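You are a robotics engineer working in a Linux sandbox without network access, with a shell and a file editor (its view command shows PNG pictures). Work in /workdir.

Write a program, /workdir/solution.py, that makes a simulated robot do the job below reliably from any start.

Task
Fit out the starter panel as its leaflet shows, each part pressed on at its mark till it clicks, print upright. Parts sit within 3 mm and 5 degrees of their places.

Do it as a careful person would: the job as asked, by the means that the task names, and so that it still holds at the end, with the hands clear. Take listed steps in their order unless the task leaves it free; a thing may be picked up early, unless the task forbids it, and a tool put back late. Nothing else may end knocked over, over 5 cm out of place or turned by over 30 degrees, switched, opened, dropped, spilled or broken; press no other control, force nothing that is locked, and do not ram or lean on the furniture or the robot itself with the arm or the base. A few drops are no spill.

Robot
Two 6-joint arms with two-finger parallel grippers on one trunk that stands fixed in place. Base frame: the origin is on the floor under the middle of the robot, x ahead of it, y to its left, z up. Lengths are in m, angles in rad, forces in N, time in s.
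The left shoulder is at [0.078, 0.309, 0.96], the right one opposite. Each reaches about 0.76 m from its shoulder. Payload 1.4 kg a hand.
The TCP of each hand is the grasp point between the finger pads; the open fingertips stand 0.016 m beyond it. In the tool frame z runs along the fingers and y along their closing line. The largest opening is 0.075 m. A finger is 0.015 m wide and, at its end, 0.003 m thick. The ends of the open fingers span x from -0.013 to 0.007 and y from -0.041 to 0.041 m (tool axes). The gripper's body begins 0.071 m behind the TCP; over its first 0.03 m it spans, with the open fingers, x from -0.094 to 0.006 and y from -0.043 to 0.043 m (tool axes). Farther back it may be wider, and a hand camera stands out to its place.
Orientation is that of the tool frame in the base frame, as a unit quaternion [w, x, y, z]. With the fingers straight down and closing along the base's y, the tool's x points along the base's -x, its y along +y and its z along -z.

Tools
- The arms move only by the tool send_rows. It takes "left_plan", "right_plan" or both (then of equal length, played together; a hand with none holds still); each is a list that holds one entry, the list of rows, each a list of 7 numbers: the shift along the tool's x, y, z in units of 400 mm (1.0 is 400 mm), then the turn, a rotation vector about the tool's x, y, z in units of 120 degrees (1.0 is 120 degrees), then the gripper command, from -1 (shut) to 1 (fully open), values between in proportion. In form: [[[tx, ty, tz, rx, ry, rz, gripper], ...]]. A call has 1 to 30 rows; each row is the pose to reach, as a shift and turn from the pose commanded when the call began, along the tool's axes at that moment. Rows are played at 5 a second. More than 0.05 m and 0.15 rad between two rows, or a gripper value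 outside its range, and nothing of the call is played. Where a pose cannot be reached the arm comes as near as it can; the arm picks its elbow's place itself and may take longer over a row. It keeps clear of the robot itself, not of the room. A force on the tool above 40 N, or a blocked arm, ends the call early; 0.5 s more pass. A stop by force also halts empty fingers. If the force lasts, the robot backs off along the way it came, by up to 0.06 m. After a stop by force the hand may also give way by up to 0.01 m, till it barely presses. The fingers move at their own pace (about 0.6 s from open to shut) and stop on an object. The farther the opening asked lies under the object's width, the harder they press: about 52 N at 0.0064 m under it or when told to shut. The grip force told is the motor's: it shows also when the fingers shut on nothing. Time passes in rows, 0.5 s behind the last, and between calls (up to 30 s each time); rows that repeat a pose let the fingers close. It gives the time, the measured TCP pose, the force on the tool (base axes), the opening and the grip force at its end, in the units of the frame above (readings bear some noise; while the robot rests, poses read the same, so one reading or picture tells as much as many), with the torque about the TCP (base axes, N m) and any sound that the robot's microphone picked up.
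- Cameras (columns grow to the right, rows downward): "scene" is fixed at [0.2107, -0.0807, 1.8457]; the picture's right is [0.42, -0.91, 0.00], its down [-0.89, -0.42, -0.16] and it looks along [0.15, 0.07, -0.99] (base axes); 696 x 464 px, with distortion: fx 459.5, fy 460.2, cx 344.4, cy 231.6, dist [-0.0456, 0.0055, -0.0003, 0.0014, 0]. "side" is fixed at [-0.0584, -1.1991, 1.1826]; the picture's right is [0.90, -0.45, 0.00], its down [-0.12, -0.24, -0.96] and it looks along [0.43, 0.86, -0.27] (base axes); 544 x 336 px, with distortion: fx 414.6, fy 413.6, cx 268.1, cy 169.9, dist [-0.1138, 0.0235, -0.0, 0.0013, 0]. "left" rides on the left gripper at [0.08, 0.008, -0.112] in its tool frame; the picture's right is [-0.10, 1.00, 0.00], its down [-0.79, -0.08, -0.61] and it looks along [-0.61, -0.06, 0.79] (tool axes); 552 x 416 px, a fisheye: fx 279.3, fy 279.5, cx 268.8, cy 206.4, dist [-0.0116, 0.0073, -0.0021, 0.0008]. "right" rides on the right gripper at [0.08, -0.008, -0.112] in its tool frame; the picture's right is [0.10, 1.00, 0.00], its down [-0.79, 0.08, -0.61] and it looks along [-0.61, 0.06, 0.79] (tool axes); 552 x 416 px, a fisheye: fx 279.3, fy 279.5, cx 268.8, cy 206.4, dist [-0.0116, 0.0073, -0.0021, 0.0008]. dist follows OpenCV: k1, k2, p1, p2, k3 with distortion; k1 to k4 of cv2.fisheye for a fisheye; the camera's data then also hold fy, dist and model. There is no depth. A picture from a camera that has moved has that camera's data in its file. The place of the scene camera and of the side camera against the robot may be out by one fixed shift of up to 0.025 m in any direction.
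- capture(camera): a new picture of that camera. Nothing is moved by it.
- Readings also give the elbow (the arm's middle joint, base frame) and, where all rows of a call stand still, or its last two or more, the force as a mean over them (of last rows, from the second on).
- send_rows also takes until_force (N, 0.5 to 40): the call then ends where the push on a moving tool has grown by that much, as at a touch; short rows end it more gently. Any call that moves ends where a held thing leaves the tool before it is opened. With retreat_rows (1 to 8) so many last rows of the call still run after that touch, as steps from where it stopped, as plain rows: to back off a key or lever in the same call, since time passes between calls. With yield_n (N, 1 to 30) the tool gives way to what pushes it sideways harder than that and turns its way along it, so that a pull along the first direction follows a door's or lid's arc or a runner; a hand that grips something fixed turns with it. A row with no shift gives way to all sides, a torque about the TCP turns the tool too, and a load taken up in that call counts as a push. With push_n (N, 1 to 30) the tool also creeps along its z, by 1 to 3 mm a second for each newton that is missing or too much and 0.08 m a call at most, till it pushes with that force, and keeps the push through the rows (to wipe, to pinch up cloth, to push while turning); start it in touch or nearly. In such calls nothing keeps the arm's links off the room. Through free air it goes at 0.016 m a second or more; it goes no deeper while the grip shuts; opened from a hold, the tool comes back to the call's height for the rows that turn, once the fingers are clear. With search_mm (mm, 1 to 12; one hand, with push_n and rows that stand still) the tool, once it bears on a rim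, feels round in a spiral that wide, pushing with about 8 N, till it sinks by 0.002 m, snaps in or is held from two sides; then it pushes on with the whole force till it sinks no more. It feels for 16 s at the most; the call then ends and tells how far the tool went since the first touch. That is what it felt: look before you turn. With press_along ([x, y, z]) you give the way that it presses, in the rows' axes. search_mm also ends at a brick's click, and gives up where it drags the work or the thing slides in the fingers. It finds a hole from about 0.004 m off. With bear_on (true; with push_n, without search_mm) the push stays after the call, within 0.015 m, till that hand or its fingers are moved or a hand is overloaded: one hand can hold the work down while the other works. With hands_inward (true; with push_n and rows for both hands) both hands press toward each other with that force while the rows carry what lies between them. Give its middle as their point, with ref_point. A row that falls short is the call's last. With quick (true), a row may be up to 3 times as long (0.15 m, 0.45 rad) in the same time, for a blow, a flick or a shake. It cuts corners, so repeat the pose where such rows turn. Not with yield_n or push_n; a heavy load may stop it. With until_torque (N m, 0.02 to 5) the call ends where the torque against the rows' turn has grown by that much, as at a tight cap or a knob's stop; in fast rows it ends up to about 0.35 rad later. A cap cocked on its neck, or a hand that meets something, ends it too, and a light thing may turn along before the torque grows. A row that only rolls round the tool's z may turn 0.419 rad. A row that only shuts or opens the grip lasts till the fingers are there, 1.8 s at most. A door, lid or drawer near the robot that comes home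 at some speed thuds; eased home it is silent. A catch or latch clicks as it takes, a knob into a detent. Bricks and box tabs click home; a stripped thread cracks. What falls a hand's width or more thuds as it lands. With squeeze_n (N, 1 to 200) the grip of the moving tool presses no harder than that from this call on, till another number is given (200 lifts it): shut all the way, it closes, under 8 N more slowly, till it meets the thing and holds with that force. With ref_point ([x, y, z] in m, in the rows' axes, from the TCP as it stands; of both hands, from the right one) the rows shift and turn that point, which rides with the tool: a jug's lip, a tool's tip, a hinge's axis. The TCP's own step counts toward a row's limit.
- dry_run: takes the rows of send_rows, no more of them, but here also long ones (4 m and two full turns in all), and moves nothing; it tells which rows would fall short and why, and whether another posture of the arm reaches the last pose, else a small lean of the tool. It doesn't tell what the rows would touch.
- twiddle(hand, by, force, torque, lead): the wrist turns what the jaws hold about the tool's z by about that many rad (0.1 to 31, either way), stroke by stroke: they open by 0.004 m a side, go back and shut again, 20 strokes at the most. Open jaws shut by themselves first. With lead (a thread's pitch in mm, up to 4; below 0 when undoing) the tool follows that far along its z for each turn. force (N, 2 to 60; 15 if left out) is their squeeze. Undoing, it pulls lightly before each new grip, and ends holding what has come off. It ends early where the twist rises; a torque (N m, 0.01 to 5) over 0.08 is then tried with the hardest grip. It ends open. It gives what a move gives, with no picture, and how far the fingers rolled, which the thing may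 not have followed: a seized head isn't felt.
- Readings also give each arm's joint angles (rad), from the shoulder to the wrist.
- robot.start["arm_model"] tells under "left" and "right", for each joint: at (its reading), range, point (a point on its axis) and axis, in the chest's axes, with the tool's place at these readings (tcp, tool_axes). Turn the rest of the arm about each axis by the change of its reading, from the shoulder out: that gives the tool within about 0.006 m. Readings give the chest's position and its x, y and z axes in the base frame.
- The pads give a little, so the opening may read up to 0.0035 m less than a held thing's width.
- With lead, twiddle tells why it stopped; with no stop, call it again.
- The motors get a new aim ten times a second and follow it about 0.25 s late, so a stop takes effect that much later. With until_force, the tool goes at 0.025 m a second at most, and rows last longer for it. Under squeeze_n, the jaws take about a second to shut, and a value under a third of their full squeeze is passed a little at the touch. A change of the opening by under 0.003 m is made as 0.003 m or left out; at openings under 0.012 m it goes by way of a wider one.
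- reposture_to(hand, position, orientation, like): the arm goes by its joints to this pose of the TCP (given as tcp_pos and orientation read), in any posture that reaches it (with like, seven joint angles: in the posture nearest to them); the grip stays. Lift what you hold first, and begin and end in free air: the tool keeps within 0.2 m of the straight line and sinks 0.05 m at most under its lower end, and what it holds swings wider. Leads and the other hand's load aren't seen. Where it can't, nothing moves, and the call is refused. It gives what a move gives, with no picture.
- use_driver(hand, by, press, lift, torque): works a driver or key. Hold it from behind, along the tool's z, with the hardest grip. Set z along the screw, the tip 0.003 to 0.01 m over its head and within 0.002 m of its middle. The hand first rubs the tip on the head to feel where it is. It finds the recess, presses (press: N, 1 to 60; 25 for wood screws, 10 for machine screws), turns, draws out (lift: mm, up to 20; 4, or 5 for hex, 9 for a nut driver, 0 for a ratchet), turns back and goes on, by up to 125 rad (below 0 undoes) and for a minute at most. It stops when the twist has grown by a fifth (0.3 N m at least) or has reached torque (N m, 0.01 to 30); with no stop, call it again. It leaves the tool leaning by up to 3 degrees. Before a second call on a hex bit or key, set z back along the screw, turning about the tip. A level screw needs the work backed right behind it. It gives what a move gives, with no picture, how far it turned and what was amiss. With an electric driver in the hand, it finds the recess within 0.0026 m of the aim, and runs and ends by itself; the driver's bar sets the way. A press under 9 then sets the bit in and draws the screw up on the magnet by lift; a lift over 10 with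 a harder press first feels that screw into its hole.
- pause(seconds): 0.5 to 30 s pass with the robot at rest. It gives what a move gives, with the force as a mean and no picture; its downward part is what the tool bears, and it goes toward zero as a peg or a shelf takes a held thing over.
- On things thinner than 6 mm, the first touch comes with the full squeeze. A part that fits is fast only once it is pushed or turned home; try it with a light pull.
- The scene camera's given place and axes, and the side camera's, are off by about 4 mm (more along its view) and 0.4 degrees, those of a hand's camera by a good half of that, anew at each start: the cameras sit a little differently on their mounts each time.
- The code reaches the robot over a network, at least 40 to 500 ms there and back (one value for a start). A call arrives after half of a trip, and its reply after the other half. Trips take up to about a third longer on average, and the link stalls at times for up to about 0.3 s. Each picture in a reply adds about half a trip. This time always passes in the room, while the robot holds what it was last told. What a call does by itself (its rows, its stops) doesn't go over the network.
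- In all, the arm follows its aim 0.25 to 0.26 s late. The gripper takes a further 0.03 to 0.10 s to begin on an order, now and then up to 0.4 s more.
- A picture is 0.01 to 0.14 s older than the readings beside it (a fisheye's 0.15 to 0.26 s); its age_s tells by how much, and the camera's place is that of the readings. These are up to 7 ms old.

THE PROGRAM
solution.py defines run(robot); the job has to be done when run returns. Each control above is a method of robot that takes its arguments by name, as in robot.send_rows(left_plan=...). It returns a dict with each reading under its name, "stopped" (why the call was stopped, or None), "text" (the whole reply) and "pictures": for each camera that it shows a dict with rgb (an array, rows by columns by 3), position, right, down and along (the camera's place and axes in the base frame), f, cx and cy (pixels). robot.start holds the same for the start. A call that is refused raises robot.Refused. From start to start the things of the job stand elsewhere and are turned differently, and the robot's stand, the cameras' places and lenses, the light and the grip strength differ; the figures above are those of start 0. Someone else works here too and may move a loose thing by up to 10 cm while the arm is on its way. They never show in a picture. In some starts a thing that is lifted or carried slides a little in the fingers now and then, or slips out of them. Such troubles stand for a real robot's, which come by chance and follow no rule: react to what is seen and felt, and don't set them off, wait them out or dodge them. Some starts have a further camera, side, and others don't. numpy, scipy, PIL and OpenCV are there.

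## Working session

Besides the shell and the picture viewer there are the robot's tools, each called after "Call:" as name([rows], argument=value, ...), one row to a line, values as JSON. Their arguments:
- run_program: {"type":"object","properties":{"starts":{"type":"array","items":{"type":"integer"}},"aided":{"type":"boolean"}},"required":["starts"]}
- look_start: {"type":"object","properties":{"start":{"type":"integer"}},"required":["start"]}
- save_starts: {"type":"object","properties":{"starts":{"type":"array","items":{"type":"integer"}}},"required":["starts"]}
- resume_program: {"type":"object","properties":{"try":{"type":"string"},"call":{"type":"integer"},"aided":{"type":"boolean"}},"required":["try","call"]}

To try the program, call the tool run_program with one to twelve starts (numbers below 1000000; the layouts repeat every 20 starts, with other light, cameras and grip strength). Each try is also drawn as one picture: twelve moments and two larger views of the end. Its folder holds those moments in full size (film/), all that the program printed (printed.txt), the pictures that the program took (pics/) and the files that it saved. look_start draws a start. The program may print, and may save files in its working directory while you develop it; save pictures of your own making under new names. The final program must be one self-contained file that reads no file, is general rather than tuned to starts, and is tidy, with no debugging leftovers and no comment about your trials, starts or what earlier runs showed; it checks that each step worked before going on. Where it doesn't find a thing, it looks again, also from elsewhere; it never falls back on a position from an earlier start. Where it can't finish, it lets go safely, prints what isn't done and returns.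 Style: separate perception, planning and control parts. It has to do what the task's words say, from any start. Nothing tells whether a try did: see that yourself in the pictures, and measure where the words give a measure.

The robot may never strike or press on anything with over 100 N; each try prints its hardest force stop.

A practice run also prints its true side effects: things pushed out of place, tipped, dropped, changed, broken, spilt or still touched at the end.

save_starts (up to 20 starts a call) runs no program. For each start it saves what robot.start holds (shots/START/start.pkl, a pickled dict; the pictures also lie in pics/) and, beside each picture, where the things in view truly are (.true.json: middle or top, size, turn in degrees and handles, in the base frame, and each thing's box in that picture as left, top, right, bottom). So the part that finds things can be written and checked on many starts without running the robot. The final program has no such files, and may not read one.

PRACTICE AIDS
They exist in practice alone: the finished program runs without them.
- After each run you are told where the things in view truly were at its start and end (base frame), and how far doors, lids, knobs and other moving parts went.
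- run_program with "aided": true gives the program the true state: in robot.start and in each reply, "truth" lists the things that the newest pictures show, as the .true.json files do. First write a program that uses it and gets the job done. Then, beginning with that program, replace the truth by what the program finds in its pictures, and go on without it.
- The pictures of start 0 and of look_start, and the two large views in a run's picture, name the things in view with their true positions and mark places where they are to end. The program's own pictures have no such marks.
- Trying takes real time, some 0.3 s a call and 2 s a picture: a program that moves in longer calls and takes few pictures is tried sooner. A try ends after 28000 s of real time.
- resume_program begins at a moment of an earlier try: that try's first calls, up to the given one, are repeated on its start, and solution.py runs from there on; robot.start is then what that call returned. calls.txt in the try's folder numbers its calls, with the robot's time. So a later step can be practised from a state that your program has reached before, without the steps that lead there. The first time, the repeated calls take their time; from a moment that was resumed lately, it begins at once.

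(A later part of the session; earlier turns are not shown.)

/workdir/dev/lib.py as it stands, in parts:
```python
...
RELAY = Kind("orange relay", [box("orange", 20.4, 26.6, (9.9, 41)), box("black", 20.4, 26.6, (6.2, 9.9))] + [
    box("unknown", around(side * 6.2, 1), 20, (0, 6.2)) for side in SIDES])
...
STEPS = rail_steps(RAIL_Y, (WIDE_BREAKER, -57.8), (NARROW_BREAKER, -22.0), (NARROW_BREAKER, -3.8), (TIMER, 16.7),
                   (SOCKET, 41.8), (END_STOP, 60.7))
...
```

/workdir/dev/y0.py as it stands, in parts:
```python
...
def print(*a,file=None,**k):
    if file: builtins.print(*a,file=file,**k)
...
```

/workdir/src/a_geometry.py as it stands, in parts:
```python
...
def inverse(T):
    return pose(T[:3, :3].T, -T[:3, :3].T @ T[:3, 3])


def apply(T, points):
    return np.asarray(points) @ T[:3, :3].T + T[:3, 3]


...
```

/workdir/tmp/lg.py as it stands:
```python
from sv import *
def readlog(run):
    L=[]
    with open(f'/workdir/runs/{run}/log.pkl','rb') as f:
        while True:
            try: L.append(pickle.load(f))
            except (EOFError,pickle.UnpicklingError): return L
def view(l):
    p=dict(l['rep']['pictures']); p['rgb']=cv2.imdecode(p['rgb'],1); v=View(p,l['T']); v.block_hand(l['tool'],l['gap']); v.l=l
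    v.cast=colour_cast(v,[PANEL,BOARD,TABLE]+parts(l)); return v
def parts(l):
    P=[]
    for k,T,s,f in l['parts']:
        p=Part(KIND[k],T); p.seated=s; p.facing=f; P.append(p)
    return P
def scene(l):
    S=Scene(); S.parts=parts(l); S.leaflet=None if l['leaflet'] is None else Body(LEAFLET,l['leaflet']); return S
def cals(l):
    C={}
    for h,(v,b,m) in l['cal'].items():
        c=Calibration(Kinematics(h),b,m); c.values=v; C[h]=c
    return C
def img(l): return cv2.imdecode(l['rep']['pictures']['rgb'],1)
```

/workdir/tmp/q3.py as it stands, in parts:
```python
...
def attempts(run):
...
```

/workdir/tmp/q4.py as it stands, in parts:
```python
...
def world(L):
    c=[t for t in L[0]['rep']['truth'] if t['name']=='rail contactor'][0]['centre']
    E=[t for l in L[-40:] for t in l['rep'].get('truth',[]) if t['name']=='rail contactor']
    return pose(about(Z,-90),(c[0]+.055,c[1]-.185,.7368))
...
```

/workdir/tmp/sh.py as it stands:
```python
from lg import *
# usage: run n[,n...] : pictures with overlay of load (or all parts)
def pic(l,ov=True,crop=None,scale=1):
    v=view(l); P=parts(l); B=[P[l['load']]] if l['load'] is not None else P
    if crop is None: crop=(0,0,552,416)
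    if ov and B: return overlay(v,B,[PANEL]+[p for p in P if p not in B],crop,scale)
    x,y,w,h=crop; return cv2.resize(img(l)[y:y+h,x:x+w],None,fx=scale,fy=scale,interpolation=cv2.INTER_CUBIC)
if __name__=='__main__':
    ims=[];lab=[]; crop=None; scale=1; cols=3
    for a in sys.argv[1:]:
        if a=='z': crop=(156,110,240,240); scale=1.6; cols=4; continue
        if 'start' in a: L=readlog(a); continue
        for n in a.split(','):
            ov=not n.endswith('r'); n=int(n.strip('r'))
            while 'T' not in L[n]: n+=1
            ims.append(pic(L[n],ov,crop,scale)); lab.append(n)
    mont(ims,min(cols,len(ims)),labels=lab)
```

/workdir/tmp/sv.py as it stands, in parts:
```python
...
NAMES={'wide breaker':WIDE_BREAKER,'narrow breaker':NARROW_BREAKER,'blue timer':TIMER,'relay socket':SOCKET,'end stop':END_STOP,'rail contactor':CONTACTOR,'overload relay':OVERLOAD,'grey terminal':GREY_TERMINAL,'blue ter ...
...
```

```bash
cd /workdir/tmp; cat > q15.py <<'E'
from lg import *
import q3,re
from q4 import world
# true traces of all insertion attempts
def rows(run):
    L=readlog(run); W=world(L); A=q3.attempts('/workdir/runs/'+run); out=[]
    for a in A:
        n=a['n']; step=STEPS[a['step']]; seat=step.seat; mid=apply(seat,step.kind.shape.middle); S=[]
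        if n>=len(L): continue
        for l in L[n:n+9]:
            if l['n']>n and (l['kind']=='capture' or 'follow' in l): break
            tr=[t for t in l['rep'].get('truth',[]) if NAMES.get(t['name']) is step.kind]
            if not tr: break
            t=min(tr,key=lambda t:np.linalg.norm(apply(inverse(W),t['centre'])-mid)); d=(apply(inverse(W),t['centre'])-mid)*1000
            S.append((l,d,t.get('yaw'),t.get('tilt'),l['rep'].get('heard'),l['tq'].any()))
        out.append((a,S))
    return out
if __name__=='__main__':
  for run in [a for a in sys.argv[1:] if a[0]!='-']:
    print(run)
    for a,S in rows(run):
        if not S: continue
        k=[i for i,s in enumerate(S) if s[5]]
        first=(k[0] if k else len(S))-1
        last=[i for i,s in enumerate(S) if s[4]]; last=last[0] if last else (k[-1] if k else first)
        if '-b' in sys.argv and a['ok']: continue
        print('%2d%s%d #%d z%.1f'%(a['step'],a['hand'],a['k'],a['n'],a['z'][0]),' '.join('%.1f,%.0f,%.0f'%tuple(s[1])+('*' if s[4] else '') for s in S[first:last+1]),'yaw %d t%s'%((S[last][2]%180)-90,S[last][3]),'' if a['ok'] else 'NO')
E
python q15.py 014_start41 014_start42 014_start45 014_start47 014_start46
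```

```text
014_start41
 0R0 #146 z-0.5 0.8,-0,7 0.8,-0,4 0.8,-0,-0* yaw 0 t0 
 1L0 #175 z0.3 4.0,3,8 0.0,-0,5 0.0,-0,-0* yaw 0 t1 
 2L0 #209 z0.4 -0.2,-0,7 -0.2,-0,4 -0.2,-0,-0* yaw 0 t1 
 3R0 #325 z0.0 0.3,-0,7 0.3,-0,4 0.3,-0,-0* yaw 0 t0 
 4R0 #353 z-0.3 1.2,-1,5 0.2,-0,1 0.2,-0,-0* yaw 0 t0 
 5R0 #379 z-0.1 0.3,-0,8 0.3,-0,1* yaw 0 t0 
 6L0 #415 z-0.0 0.8,1,6 0.8,1,4 0.8,1,2 0.8,-0,0* yaw 0 t1 
 7R0 #447 z-0.1 1.2,-0,6 1.2,-0,4 1.2,-0,2 1.2,-0,-1* yaw -1 t0 
 8R0 #502 z-0.6 1.1,-0,7 1.1,-0,3 1.1,-0,-0* yaw 0 t0 
 9L0 #583 z0.0 0.5,-0,8 0.5,-0,5 0.5,-0,3 0.5,-0,-0* yaw 0 t0 
10L0 #658 z-0.0 -0.1,-0,7 -0.1,-0,4 -0.1,-0,-0* yaw 0 t1 
11R0 #705 z-0.3 0.3,-0,7 0.3,-0,4 0.3,-0,-0* yaw -1 t1 
12R0 #749 z-0.7 -0.3,-0,7 0.7,-0,4 0.7,-0,-0* yaw 0 t1 
13R0 #798 z-0.7 0.4,-0,7 1.4,-0,1* yaw 0 t0 
14R0 #822 z-0.0 0.8,-1,4 -0.2,1,1 -0.2,1,1 -0.2,0,-0* yaw 0 t0 
15R0 #849 z-0.8 0.2,1,7 0.2,0,4 0.2,0,-0* yaw 0 t1 
014_start42
 0L0 #234 z0.0 0.8,-0,7 0.8,-0,5 0.8,-0,5 0.8,-0,5 0.8,-0,-0* yaw -1 t1 
 1L0 #272 z0.3 3.0,4,11 1.0,1,4 1.0,1,2 1.0,1,-0* yaw -1 t1 
 2L0 #315 z0.4 1.8,-0,9 0.8,1,5 0.8,1,-0* yaw -1 t2 
 3L0 #363 z0.4 2.3,-1,7 2.3,-1,7 2.3,-0,7 2.3,-0,7 yaw -1 t2 NO
 3L1 #376 z0.4 0.3,1,6 0.3,1,-0* yaw 0 t1 
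 4R0 #444 z-0.1 0.2,-1,7 0.2,-0,1 0.2,-0,1 0.2,-0,-0* yaw 0 t0 
 5R0 #519 z-0.1 -0.7,2,9 0.3,-0,4 0.3,-0,-0* yaw 0 t0 
 6L0 #555 z0.0 0.8,1,7 0.8,1,4 0.8,1,2 0.8,1,0* yaw 1 t1 
 7R0 #591 z-0.1 1.2,1,6 1.2,1,5 1.2,1,4 1.2,1,4 1.2,1,4 yaw -1 t1 NO
 7R1 #621 z-0.1 1.2,-0,6 1.2,-0,5 1.2,-0,3 1.2,-0,0* yaw -1 t1 
 8L0 #683 z-0.0 1.1,-0,7 1.1,-0,5 1.1,-0,2 1.1,-0,-0* yaw -1 t2 
 9R0 #717 z-0.5 0.5,-0,6 0.5,-0,4 0.5,-0,4 0.5,-0,-0* yaw 0 t2 
10L0 #773 z0.0 1.9,-0,8 0.9,-0,5 0.9,-0,2 0.9,-0,-0* yaw 0 t1 
11R0 #808 z-0.2 0.3,-0,8 1.3,-0,5 1.3,-0,3 1.3,-0,-0* yaw 0 t0 
12R0 #855 z-0.7 1.7,-0,7 4.7,-0,-0 yaw -1 t2 NO
12R1 #865 z-0.7 0.7,-0,7 3.7,-0,-0 3.7,-0,-0 yaw 0 t2 NO
12R2 #878 z-0.7 1.7,-1,8 5.7,-0,-0 yaw 0 t2 NO
12R3 #897 z-0.7 1.7,-0,7 5.7,-0,-0 yaw 0 t2 NO
12R4 #909 z-0.7 1.7,1,7 4.7,-0,-0 yaw -1 t2 NO
12R0 #944 z-0.3 0.7,-0,7 0.7,-0,4 1.7,-0,-0* yaw 0 t1 
13R0 #1096 z-0.1 1.4,-0,7 1.4,-0,4 1.4,-0,1* yaw -1 t1 
14R0 #1124 z-0.0 1.8,1,5 0.8,1,1 0.8,1,1 0.8,1,-0* yaw 1 t1 
15R0 #1152 z-0.8 0.2,0,7 0.2,0,4 0.2,0,-0* yaw 0 t0 
014_start45
 0R0 #125 z-0.0 0.8,-0,7 0.8,-0,5 0.8,-0,-0* yaw 0 t1 
 1L0 #157 z0.3 2.0,1,7 1.0,-0,4 1.0,-0,-0* yaw 0 t1 
 2L0 #191 z0.3 0.8,-0,7 0.8,-0,4 -0.2,-0,-0* yaw 0 t1 
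 3L0 #260 z0.4 0.3,-0,6 0.3,-0,5 0.3,-0,-0* yaw -1 t1 
 4R0 #316 z-0.4 -0.8,1,5 0.2,-0,1 0.2,-0,1 0.2,-0,-0* yaw 0 t1 
 5R0 #405 z-0.3 -0.7,-0,8 0.3,-0,4 0.3,-0,-0* yaw 0 t0 
 6L0 #438 z0.0 0.8,-0,6 0.8,-0,4 0.8,-0,4 0.8,-0,4 0.8,-0,4 yaw 1 t1 NO
 6L1 #454 z0.0 -0.2,-0,7 -0.2,-0,5 -0.2,-0,2 -0.2,-0,0* yaw 0 t1 
 7L0 #531 z-0.0 0.2,-0,7 0.2,-0,4 0.2,-0,2 0.2,-0,0* yaw 0 t1 
 8L0 #599 z-0.0 0.1,-0,7 0.1,-0,4 0.1,-0,-0* yaw 0 t1 
 9L0 #671 z-0.0 -0.5,-0,7 -0.5,-0,4 -0.5,-0,-0* yaw 0 t1 
10L0 #743 z-0.0 -0.1,-0,8 -1.1,-0,4 -1.1,-0,-0* yaw 0 t1 
11L0 #815 z-0.0 -1.7,-0,6 -0.7,-0,4 -0.7,-0,-0* yaw 0 t1 
12L0 #874 z-0.0 -1.3,-0,7 -1.3,-0,4 -1.3,-0,-0* yaw 0 t1 
13L0 #951 z-0.0 -0.6,-0,7 -0.6,-0,2* yaw 1 t1 
14R0 #983 z-0.4 0.8,-2,5 0.8,-1,5 0.8,-1,5 0.8,-1,5 0.8,-1,5 yaw 0 t0 NO
14R1 #1011 z-0.4 -0.2,-3,5 -0.2,-2,5 -0.2,-2,5 -0.2,-2,5 yaw 0 t1 NO
14R2 #1031 z-0.4 0.8,-2,5 0.8,-1,5 0.8,-1,5 0.8,-1,5 0.8,-1,5 yaw -1 t1 NO
14R3 #1053 z-0.4 -1.2,-3,5 -0.2,-3,5 -0.2,-3,5 yaw 0 t2 NO
14R4 #1069 z-0.4 0.8,-1,5 0.8,-1,5 0.8,-1,5 0.8,-1,5 yaw 0 t2 NO
14R0 #1111 z-0.3 -0.2,0,5 0.8,0,1 0.8,0,-0* yaw 0 t0 
014_start47
 0L0 #135 z-0.1 -0.2,-0,7 -0.2,-0,4 -0.2,-0,-0* yaw 0 t0 
 1L0 #176 z0.0 1.0,-0,7 1.0,-0,4 1.0,-0,-0* yaw 0 t0 
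 2L0 #204 z-0.0 1.8,-0,7 0.8,-0,4 0.8,-0,-0* yaw 0 t1 
 3L0 #332 z-0.0 1.3,-0,7 1.3,-0,5 1.3,-0,-0* yaw -1 t1 
 4L0 #365 z-0.0 0.2,-0,5 0.2,-0,1 0.2,-0,1 0.2,-0,-0* yaw 0 t0 
 5L0 #452 z0.1 -0.7,-0,7 -0.7,-0,2 -0.7,-0,-0* yaw 0 t0 
 6L0 #553 z-0.0 -0.2,-0,7 -0.2,-0,4 0.8,-0,2 0.8,-0,-1* yaw -1 t0 
 7L0 #631 z0.3 0.2,-0,6 0.2,-0,4 0.2,-0,2 0.2,-0,0* yaw 0 t1 
 8L0 #705 z-0.0 0.1,-0,7 0.1,-0,4 0.1,-0,1* yaw 1 t1 
 9L0 #778 z-0.0 0.5,-0,7 0.5,-0,4 0.5,-0,-0* yaw 0 t1 
10L0 #866 z-0.0 -0.1,-0,7 -0.1,-0,4 -0.1,-0,2 -0.1,-0,-0* yaw 0 t2 
11L0 #916 z-0.0 -0.7,-0,6 -0.7,-0,4 -0.7,-0,2 -0.7,-0,-0* yaw 0 t2 
12L0 #971 z0.0 -1.3,-0,7 -0.3,-0,5 -0.3,-0,-0* yaw -1 t1 
13L0 #1045 z0.0 -0.6,-0,7 -0.6,-0,4 -0.6,-0,1* yaw -1 t2 
14R0 #1090 z-0.4 0.8,3,7 1.8,2,5 1.8,2,5 1.8,2,5 1.8,2,5 yaw -1 t2 NO
14R1 #1117 z-0.4 0.8,0,2 0.8,1,1 -0.2,1,-0* yaw 0 t1 
15R0 #1147 z-0.7 0.2,-2,8 1.2,-2,7 1.2,-2,7 1.2,-2,7 yaw 1 t12 NO
15R1 #1169 z-0.7 0.2,-1,9 2.2,0,7 2.2,0,7 2.2,0,7 2.2,0,7 yaw 1 t11 NO
15R2 #1199 z-0.7 2.2,-3,8 2.2,-3,7 2.2,-3,7 yaw 1 t11 NO
15R3 #1224 z-0.7 1.2,-3,7 1.2,-3,7 1.2,-3,7 yaw 1 t11 NO
15R4 #1242 z-0.7 1.2,0,9 3.2,-1,7 3.2,-1,7 3.2,-1,7 yaw 0 t12 NO
15L0 #1284 z0.2 0.2,1,7 0.2,1,5 0.2,0,2 0.2,0,-0* yaw -2 t1 
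014_start46
 0L0 #108 z0.1 0.8,-0,7 0.8,-0,5 0.8,-0,5 0.8,-0,5 -0.2,-0,-0* yaw 1 t1 
 1L0 #155 z0.1 1.0,-1,9 1.0,-0,4 1.0,-0,-0* yaw 1 t1 
 2L0 #189 z0.3 3.8,4,14 0.8,-3,7 0.8,-3,7 0.8,-3,7 0.8,-3,7 yaw 0 t1 NO
 2L1 #215 z0.3 0.8,-0,7 0.8,-0,4 0.8,-0,-0* yaw 0 t1 
 3L0 #284 z0.4 4.3,2,14 0.3,-2,7 0.3,-2,7 yaw 0 t1 NO
 3L1 #317 z0.4 2.3,3,11 0.3,-0,5 0.3,-0,2 yaw 0 t1 NO
 3L2 #332 z0.4 1.3,-0,8 0.3,-0,5 0.3,-0,1* yaw 0 t1 
 5R0 #403 z0.0 1.3,-0,8 0.3,-0,2 0.3,-0,1* yaw -1 t2 
 6L0 #433 z0.0 0.8,-0,6 0.8,-0,4 0.8,-0,4 0.8,-0,4 0.8,1,4 yaw -1 t1 NO
 6L1 #458 z0.0 -0.2,-0,6 -0.2,-0,4 -0.2,-0,2 -0.2,-0,-1* yaw 0 t1 
 7R0 #489 z-0.3 1.2,-0,7 1.2,-0,4 1.2,-0,2 1.2,-0,0* yaw -1 t1 
 8L0 #542 z-0.2 1.1,-0,6 1.1,-0,4 1.1,-0,-0* yaw -1 t1 
 9L0 #606 z0.0 1.5,-0,8 0.5,-0,5 0.5,-0,-0* yaw 0 t1 
10L0 #677 z0.0 -0.1,-0,7 -0.1,-0,5 -0.1,-0,-0* yaw 0 t1 
11L0 #757 z-0.0 -0.7,-0,7 0.3,-0,4 0.3,-0,-0* yaw 0 t1 
12L0 #812 z0.0 -1.3,-0,7 -1.3,-0,4 -1.3,-0,-0* yaw 0 t1 
13L0 #867 z-0.0 -1.6,-0,7 -0.6,-0,2 -0.6,-0,-0* yaw -1 t1 
14R0 #899 z0.0 -0.2,0,3 -0.2,0,1 -0.2,0,-0* yaw 0 t0 
```

```bash
cd /workdir; awk '/^STEP 15/{f=1} /^STEP 16/{f=0} f' runs/014_start45/out.txt | cut -c1-210 | head -60
```

```text
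STEP 15 orange relay right press cost 10.8 at [330.  121.7   2.4] up [-1. -0. -0.] z [-0.   0.7 -0.7] pad [ 0.   0.  31.5] y [ 0. -1.  0.] # 1120 cpu 274 min 63
f5.5     #1122 m0.88 e1.4      confirm orange relay 0.79 moved 1.3 0.5
f2.3 2.3     #1124 m0.61 e1.6      confirm orange relay 0.67 moved 0.8 0.2
f1.3 1.3    gap 26.1 of 26.6
f3.5     #1128 m0.91 e0.4      load ['0.87', '0.90', '0.90'] [-0.4  0.4 -0.3 -0.4  1.8  2.2]
   then True 5.5 [41.8 72.  24.2] z [-0.7 -0.  -0.7]
f1.1     #1131 m0.80 e0.9      load ['0.93', '0.94', '0.94'] [ 1.   0.1  0.6 -3.2 89.   3.5]
      confirm relay socket 0.76 moved 1.1 0.6
   goal [   0.9   -0.2    0.     0.     0.  3118.9] leeway inf
f65.1 79.8 71.3 45.0 42.5 41.0   SETBACK something is in the way of the right hand
    #1141 m0.81 e0.6      load ['0.94', '0.94', '0.94'] [ -0.7  -0.2  -0.5  -2.4 -33.4   1.4]
f2.2 f1.7 1.8     #1145 m0.65 e1.0   at [-0.1 -1.3 -0.1 -2.3  1.9  1.6] 1.3
f1.4     #1151 m0.69 e1.0      confirm orange relay 0.58 moved 2.6 1.7
STEP 15 orange relay right press cost 4.9 at [224.4 -37.2  12.7] up [ 0. -0.  1.] z [-0.4 -0.1 -0.9] pad [ 0.   0.  25.4] y [ 0. -1.  0.] # 1151 cpu 275 min 65
f0.5     #1153 m0.74 e0.9      confirm orange relay 0.43 moved 1.1 0.9
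f2.3 2.3     #1155 m0.73 e0.7      confirm orange relay 0.47 moved 0.7 2.4
f1.7 1.7    gap 26.2 of 26.6
f0.5     #1159 m0.74 e1.2      load ['0.85', '0.86', '0.86'] [ 0.2  0.   0.1 -1.9 22.8  2.4]
   then True 4.3 [41.8 72.  24.2] z [-0.4 -0.  -0.9]
f3.1     #1161 m0.84 e0.9      load ['0.78', '0.88', '0.91'] [  -3.7    0.     2.1    0.6 -133.8   -1.7]
      confirm relay socket 0.55 moved 1.3 0.7
   goal [  -0.4   -0.1    0.     0.     0.  3130.9] leeway inf
f16.7 16.3 15.7 16.9 13.3   SETBACK something is in the way of the right hand
    #1170 m0.83 e0.9      load ['0.92', '0.83', '0.83'] [ 0.3 -0.   0.1 -1.1 14.8  0.8]
f1.4 f1.0 1.0     #1173 m0.65 e1.1   at [ 1.3 -0.9  0.5  1.  -0.2 -0.1] 1.7
f0.7     #1179 m0.72 e1.0      confirm orange relay 0.37 moved 4.3 1.5
  SETBACK the orange relay didn't stay as it was set down
STEP 15 orange relay right press cost 4.9 at [229.2 -36.1  10. ] up [-0. -0.  1.] z [ 0.3  0.2 -0.9] pad [ 0.   0.  25.4] y [ 0. -1.  0.] # 1179 cpu 277 min 67
f0.8     #1181 m0.73 e1.0      confirm orange relay 0.41 moved 3.5 1.7
f1.1 1.1     #1183 m0.63 e0.5      confirm orange relay 0.41 moved 0.7 0.7
f0.4 0.5    gap 26.1 of 26.6
f1.5     #1187 m0.71 e0.7      load ['0.80', '0.81', '0.83'] [-0.3 -0.  -0.1 -0.5 13.9  0. ]
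   then True 4.5 [41.8 72.  24.2] z [-0.4 -0.  -0.9]
f4.9     #1191 m0.85 e1.5      load ['0.79', '0.93', '0.95'] [  -3.5    0.     1.9   -0.3 -135.1   -0.1]
      confirm relay socket 0.62 moved 0.7 0.3
   goal [   0.3   -0.1    0.     0.     0.  3135.5] leeway inf
f669.7 1263.6 1239.1 1213.3 1164.4   SETBACK something is in the way of the right hand
FAILED 15
f9.7     #1203 m0.00 e0.0      load ['0.97', '0.98', '0.98'] [  0.3  -0.    0.1   0.5 -24.   -0.8]
f1.2 f1.5 1.6     #1208 m0.65 e0.6   at [ 1.2  0.1 -0.7  3.  -0.7 -0.1] 1.4
f2.1     #1214 m0.72 e0.9      confirm orange relay 0.28 moved 5.3 1.4
  SETBACK the orange relay didn't stay as it was set down
```

```bash
cd /workdir; cat src/i_regrasp.py
```

```text
# =============================================================================
# Planning: which hand takes a part how, and where it sets it down to take it anew
# =============================================================================

HOVER = 0.05
JAW_ROOM, SHOULDER_ROOM = 14 * MM, 4 * MM
HARDEST_PRESS = 31.0

# `reach` is the tool's pose in the part's frame before the fingers shut, `grasp` after.
Hold = collections.namedtuple("Hold", "hand reach opening grasp width")
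Move = collections.namedtuple("Move", "part hold destination pressing cost")

# Fingers that come in askew turn the part square as they shut: (degrees, change of the tool's pose).
SKEWS = [(0, pose())] + [(abs(angle), shift(PAD) @ pose(about(axis, angle)) @ shift(-PAD))
                         for axis in (X, Z) for angle in (-18, -9, 9, 18)]


def way_out(tools):
    """Upwards, as nearly as the open fingers can leave a part that way."""
    closing = tools[..., :3, 1]
    return unit(Z - closing * closing[..., 2:])


def approach(part, hold, height, aside):
    """A tool pose on the way to a hold: so high over it, and so far towards the part's top."""
    tool = part.T @ shift(aside * Z) @ hold.reach
    return shift(height * way_out(tool)) @ tool


class Planner:
    """Finds the easiest chain of picks and set-downs that brings one part to a goal."""

    MOVE_COST = 2.0

    def __init__(self, calibrations, obstacles, part, hold=None):
        """`hold` tells how the part is in a hand already."""
        self.spaces = {hand: Space(calibrations[hand], obstacles) for hand in HANDS}
        self.obstacles, self.part, self.hold, self.grasps = obstacles, part, hold, grasps_of(part.kind)
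        self.attitude = max(ATTITUDES, key=lambda attitude: attitude[2] @ part.T[2, :3])

    def strain(self, hand, tools, widths, pressing=False, grace=0.0, degrees=0):
        """How awkward each tool pose is for an arm; infinite where it can't be had, even with `grace` less room."""
        space = self.spaces[hand]
        calibration, openings = space.calibration, self._opening(widths, degrees)
        strain = np.full(len(tools), np.inf)
        index = np.flatnonzero((tools[:, 2, 2] < -0.25) & (np.abs(tools[:, 2, 1]) < 0.7))
        above = tools[index]
        above[:, :3, 3] += HOVER * way_out(above)
        q, q_above = calibration.joints(tools[index]), calibration.joints(above)
        slack = np.minimum(joint_slack(q), joint_slack(q_above) + 0.03)
        if pressing:
            aims = q - HARDEST_PRESS * calibration.jacobian(q, PAD)[:, 2] / JOINT_STIFFNESS
            slack = np.minimum(slack, joint_slack(aims) + 0.08)
        keep = slack > (0.05 if grace else 0.09)
        if keep.any():
            index, q, q_above, slack = index[keep], q[keep], q_above[keep], slack[keep]
            centres, radii, own = space.spheres(q, openings[index])
            near = own < 0.03
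            if near.any():
                own[near] = np.minimum(own[near], space.spheres(q_above[near], openings[index][near])[2])
            ground = room(centres, radii, [BOARD, TABLE], 0.012)
            things = np.minimum(np.maximum(own, own / 4), room(centres, radii, self.obstacles, 0.018))
            cost = np.exp(-ground / (3 * MM)) + 2 * np.exp(-slack / 0.15) + 6 * (1 + tools[index, 2, :3] @ LINE_OF_SIGHT) ** 2
            if pressing:
                things = np.minimum(things, room(finger_edges(tools[index], widths[index]), 0.5 * MM, self.obstacles, 0.018))
                cost += 5 * (1 + tools[index, 2, 2]) + 3 * np.exp((JOINT_LOW[2] - q[:, 2]) / 0.3)
            else:
                hidden = room(carry(tools[index], np.linspace(HAND_CAMERA, PAD, 10)[1:-1]), 0, self.obstacles, 3 * MM) < 2 * MM
                cost += 1.5 * (1 + tools[index, 2, 2]) + 3 * hidden
            lack = np.maximum(np.maximum(-ground, 0.5 * MM - things), 0)
            cost += 2.5 * np.exp(-things / (4 * MM)) + 6 * lack / MM
            strain[index] = np.where(lack < grace + (0.2 if pressing else 1.2) * MM, cost, np.inf)
        return strain

    def allows(self, hold):
        """Whether a hold, chosen earlier, will still do."""
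        tools, widths = (self.part.T @ hold.reach)[None], np.array([hold.opening - JAW_ROOM])
        return np.isfinite(self.strain(hold.hand, tools, widths, grace=2 * MM)[0])

    def can_press(self, seat):
        """Whether the part can be pressed on as it lies in the hand."""
        return np.isfinite(self._first_move(seat[None], None, 0, True).cost)

    def _table(self, hand, poses, columns, pressing=False):
        """Strain of the chosen grasps (a mask) on the part at each pose."""
        table = np.full((len(poses), len(self.grasps.T)), np.inf, np.float32)
        index = np.flatnonzero(np.broadcast_to(columns, len(self.grasps.T)))
        batch = 2500 // (len(index) + 1) + 1
        for first in range(0, len(poses) if len(index) else 0, batch):
            tools = poses[first:first + batch, None] @ self.grasps.T[index]
            widths = np.tile(self.grasps.width[index], len(tools))
            table[first:first + batch, index] = self.strain(hand, tools.reshape(-1, 4, 4), widths, pressing).reshape(len(tools), -1)
        if pressing:
            table += 80 * np.hypot(*carry(self.grasps.T, PAD[None])[:, 0, :2].T)
        return table

    def picks(self):
        """For each hand and grasp, the cost of taking the part from where it is, and the skew to do it with."""
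        picks = {}
        for hand in HANDS:
            costs = []
            for degrees, skew in SKEWS:
                tools, openings = self.part.T @ self.grasps.T @ skew, self._opening(self.grasps.width, degrees)
                cost = self.strain(hand, tools, self.grasps.width, degrees=degrees) + self.grasps.cost + self.MOVE_COST
                index = np.flatnonzero(np.isfinite(cost))
                if len(index):
                    cost[index] += self._pick_hazards(tools[index], openings[index], degrees)
                costs.append(cost)
            picks[hand] = np.min(costs, 0), np.argmin(costs, 0)
        return picks

    def _pick_hazards(self, tools, openings, degrees):
        """The cost of a hold like one that has failed, and of coming in askew."""
        cost = np.zeros(len(tools))
        for reach in self.part.fumbled:
            cost += 3 * (np.abs(carry(tools - self.part.T @ reach, np.array([PAD, HAND_CAMERA]))).max((1, 2)) < 0.025)
        if degrees:
            clear = room(hand_centres(tools, openings), HAND_MARGINS, [self.part], 5 * MM)
            cost += np.where(clear > 1.5 * MM, 1.5 + 0.1 * degrees + 2 * np.exp(-clear / (2 * MM)), np.inf)
        return cost

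    @staticmethod
    def _opening(width, degrees):
        return np.minimum(width + JAW_ROOM + 0.4 * MM * degrees, FULL_GAP)

    @property
    def easiest_pick(self):
        return self.MOVE_COST if self.hold else min(costs.min() for costs, _ in self.picks.values())

    def _usable(self, hand):
        """The grasps that a first move may have."""
        return False if self.hold else np.isfinite(self.picks[hand][0])

    def _first_move(self, poses, tables, to_go, pressing):
        """The best move to one of some poses, each with a cost that is still to come."""
        if self.hold:
            widths, grace = np.full(len(poses), self.hold.width), (1 if pressing else 3) * MM
            costs = to_go + self.strain(self.hold.hand, poses @ self.hold.grasp, widths, pressing, grace)
            return Move(self.part, self.hold, poses[costs.argmin()], pressing, costs.min() + self.MOVE_COST)
        moves = []
        for hand, (picks, skews) in self.picks.items():
            costs = picks + tables[hand] + to_go[:, None]
            row, column = np.unravel_index(costs.argmin(), costs.shape)
            grasp, width, (degrees, skew) = self.grasps.T[column], self.grasps.width[column], SKEWS[skews[column]]
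            hold = Hold(hand, grasp @ skew, self._opening(width, degrees), grasp, width)
            moves.append(Move(self.part, hold, poses[row], pressing, costs.min()))
        return min(moves, key=lambda move: move.cost)

    def resting_poses(self, attitudes, count=12):
        """Poses on free spots of the board, and how cramped each is."""
        shape = self.part.shape
        spots = np.array([(side * x, y, BOARD_Z) for side in SIDES
                          for x in np.arange(0.135, 0.331, 0.015) for y in np.arange(-0.165, 0.1, 0.015)])
        free = room(spots[:, None] + 0.01 * Z, 0, self.obstacles, 0.1)
        merit = np.minimum(free, 0.08) - 0.1 * remoteness(spots)
        poses = []
        for number in range(count):
            spot = spots[merit.argmax()]
            merit[np.linalg.norm(spots - spot, axis=1) < 0.07] = -1
            for attitude, yaw in itertools.product(attitudes, range(10 * (number % 3), 360, 30)):
                T = pose(about(Z, yaw) @ attitude, spot) @ shift(-shape.middle)
                poses.append(shift((BOARD_Z - apply(T, shape.corners)[:, 2].min()) * Z) @ T)
        poses = np.array(poses)
        points = carry(poses, shape.edge_points[::3])
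        gaps = room(points, 0, self.obstacles)
        keep = (gaps > 8 * MM) & (BOARD.distance(points * (1.01, 1.02, 0) + BOARD_Z * Z).max(1) < 0.1 * MM)
        keep[gaps.argmax()] = True
        return poses[keep], 3 * np.exp(-gaps[keep] / (8 * MM))

    def towards(self, seat):
        """The next move that brings the part towards being pressed on at a seat; its cost is infinite if none does."""
        goals = np.array([seat, seat @ HALF_TURN][:1 + self.part.kind.symmetric])
        ends = {hand: self._table(hand, goals, True, True) for hand in HANDS}
        best = self._first_move(goals, ends, np.zeros(len(goals)), True)
        floor = min(ends[hand].min() for hand in HANDS) + self.easiest_pick
        for stops, attitudes in ((1, ATTITUDES[:1]), (2, [np.eye(3), self.attitude]), (3, ATTITUDES[:5])):
            if np.isinf(floor) or best.cost < floor + stops * (self.MOVE_COST + 2.5):
                break
            poses, cramped = self.resting_poses(attitudes)
            tables = {hand: self._table(hand, poses, self._usable(hand) | np.isfinite(ends[hand]).any(0) | (stops > 1))
                      for hand in HANDS}
            onward = {hand: ends[hand].min(0) for hand in HANDS}
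            for _ in range(stops):
                to_go = cramped + self.MOVE_COST + np.min(
                    [(tables[hand] + (self.grasps.cost + onward[hand])).min(1) for hand in HANDS], 0)
                onward = {hand: np.minimum(onward[hand], (tables[hand] + to_go[:, None]).min(0)) for hand in HANDS}
            best = min(best, self._first_move(poses, tables, to_go, False), key=lambda move: move.cost)
        return best

    def aside(self):
        """The move that sets the part down on a free and handy spot, standing if it can."""
        poses, cramped = self.resting_poses([np.eye(3), self.attitude])
        tables = {hand: self._table(hand, poses, self._usable(hand)) for hand in HANDS}
        return self._first_move(poses, tables, cramped + 10 * remoteness(poses[:, :3, 3]) + 5 * (poses[:, 2, 2] < 0.9), False)


def remoteness(points):
    """How far points are from the places beside the panel where the hands work best."""
    return np.hypot(np.abs(points[:, 0]) - 0.22, points[:, 1] + 0.03)


def plan_seat(scene, step, seat):
    """A seat as it suits the part under it or to its left, and how much farther left the part could go."""
    if step.base:
        base = next(part for part in scene.fitted if part.kind is step.base.kind)
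        change = to_twist(inverse(seat) @ base.T @ inverse(step.base.seat) @ seat)
        return seat @ from_twist(change * (1, 1, 0, 0, 0, 1)), np.inf
    if step.kind is COVER:
        return seat, np.inf
    edges = [part.corners[:, 0].max() for part in scene.fitted if abs(part.middle[1] - seat[1, 3]) < 0.02]
    limit = max(edges + [FIXED_STOP[1] * MM]) - apply(seat, step.kind.shape.corners)[:, 0].min()
    aside = np.clip(limit + 0.1 * MM, -0.3 * MM, 0.9 * MM)
    return shift(aside * X) @ seat, aside - limit


def plan_step(calibrations, scene, step, spared=()):
    """The next move for a step of the leaflet, or None.  It may be that of another part: one that is in the
    way, or that this step would shut in.  `spared` are parts that were already moved for such a reason."""
    def planner(part, *without, more=()):
        return Planner(calibrations, scene.obstacles(part, *without) + list(more), part)

    kind, seat = step.kind, step.seat
    ghost = Body(kind.shape, seat)
    others = [part for part in scene.loose if part not in spared]
    for part in nearby(ghost, others, 0.12):
        if part.kind is not kind and planner(part, more=[ghost]).easiest_pick > max(planner(part).easiest_pick + 1, 6):
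            move = planner(part).aside()
            if np.isfinite(move.cost):
                return move
    candidates = [part for part in scene.loose if part.kind is kind]
    move = min((planner(part).towards(seat) if part.print_known else planner(part).aside() for part in candidates),
               key=lambda move: move.cost + 10 * (not move.part.print_known))
    if np.isfinite(move.cost):
        return move
    for part in candidates:
        crowd = sorted(nearby(part, others, 0.08), key=lambda other: other.distance(part.middle))
        crowd.sort(key=lambda other: np.isinf(planner(part, other).easiest_pick))
        for other in crowd:
            move = planner(other).aside()
            if np.isfinite(move.cost):
                return move
    return None
```

```bash
cd /workdir/tmp; python sh.py z 014_start45 1151,1151r,1155,1155r,1159,1159r,1161,1161r; python - <<'E'
from lg import *
from q4 import world
L=readlog('014_start45'); W=world(L)
for n in (1145,1151,1153,1155,1159,1161,1170,1173,1179,1181,1183,1187,1191):
    l=L[n]; p=[p for p in parts(l) if p.kind is RELAY][0]
    t=[t for t in l['rep']['truth'] if t['name']=='orange relay']
    print(n,(p.middle*1000).round(1),np.degrees(np.arctan2(p.T[1,0],p.T[0,0])).round(),np.degrees(np.arccos(p.T[2,2])).round(1),[( (apply(inverse(W),x['centre'])*1000).round(1),x.get('yaw'),x.get('tilt')) for x in t])
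E
```

```text
1145 [224.9 -31.2  19.6] -170.0 0.2 [(array([225.0, -30.0,  22.2]), -80.0, 1)]
1151 [224.9 -36.5  10.2] -170.0 1.6 [(array([224.0, -37.0,  12.2]), -80.0, 0)]
1153 [224.4 -37.2  12.7] -171.0 0.2 [(array([224.0, -37.0,  12.2]), -80.0, 0)]
1155 [225.4 -36.8  12.7] -171.0 0.5 [(array([224.0, -37.0,  12.2]), -80.0, 0)]
1159 [225.4 -38.3  62.3] -169.0 0.6 [(array([225.0, -38.0,  62.2]), -79.0, 1)]
1161 [ 49.4  69.9  93.6] -180.0 0.1 [(array([ 50.0,  70.0,  94.2]), -90.0, 2)]
1170 [110.7   3.4  44.8] 0.0 5.8 [(array([114.0,   3.0,  49.2]), 90.0, 5)]
1173 [226.3 -30.9  20.2] 40.0 0.1 [(array([227.0, -29.0,  24.2]), 130.0, 4)]
1179 [229.2 -36.1  10.0] 40.0 1.6 [(array([231.0, -34.0,  12.2]), 130.0, 0)]
1181 [229.2 -36.1  10.0] 40.0 1.6 [(array([231.0, -34.0,  12.2]), 130.0, 0)]
1183 [231.1 -35.0  12.7] 41.0 0.1 [(array([231.0, -34.0,  12.2]), 130.0, 0)]
1187 [233.3 -36.4  62.6] 40.0 0.6 [(array([233.0, -36.0,  62.2]), 130.0, 0)]
1191 [ 51.2  69.6  91.9] -179.0 0.6 [(array([ 51.0,  70.0,  92.2]), -89.0, 2)]
```

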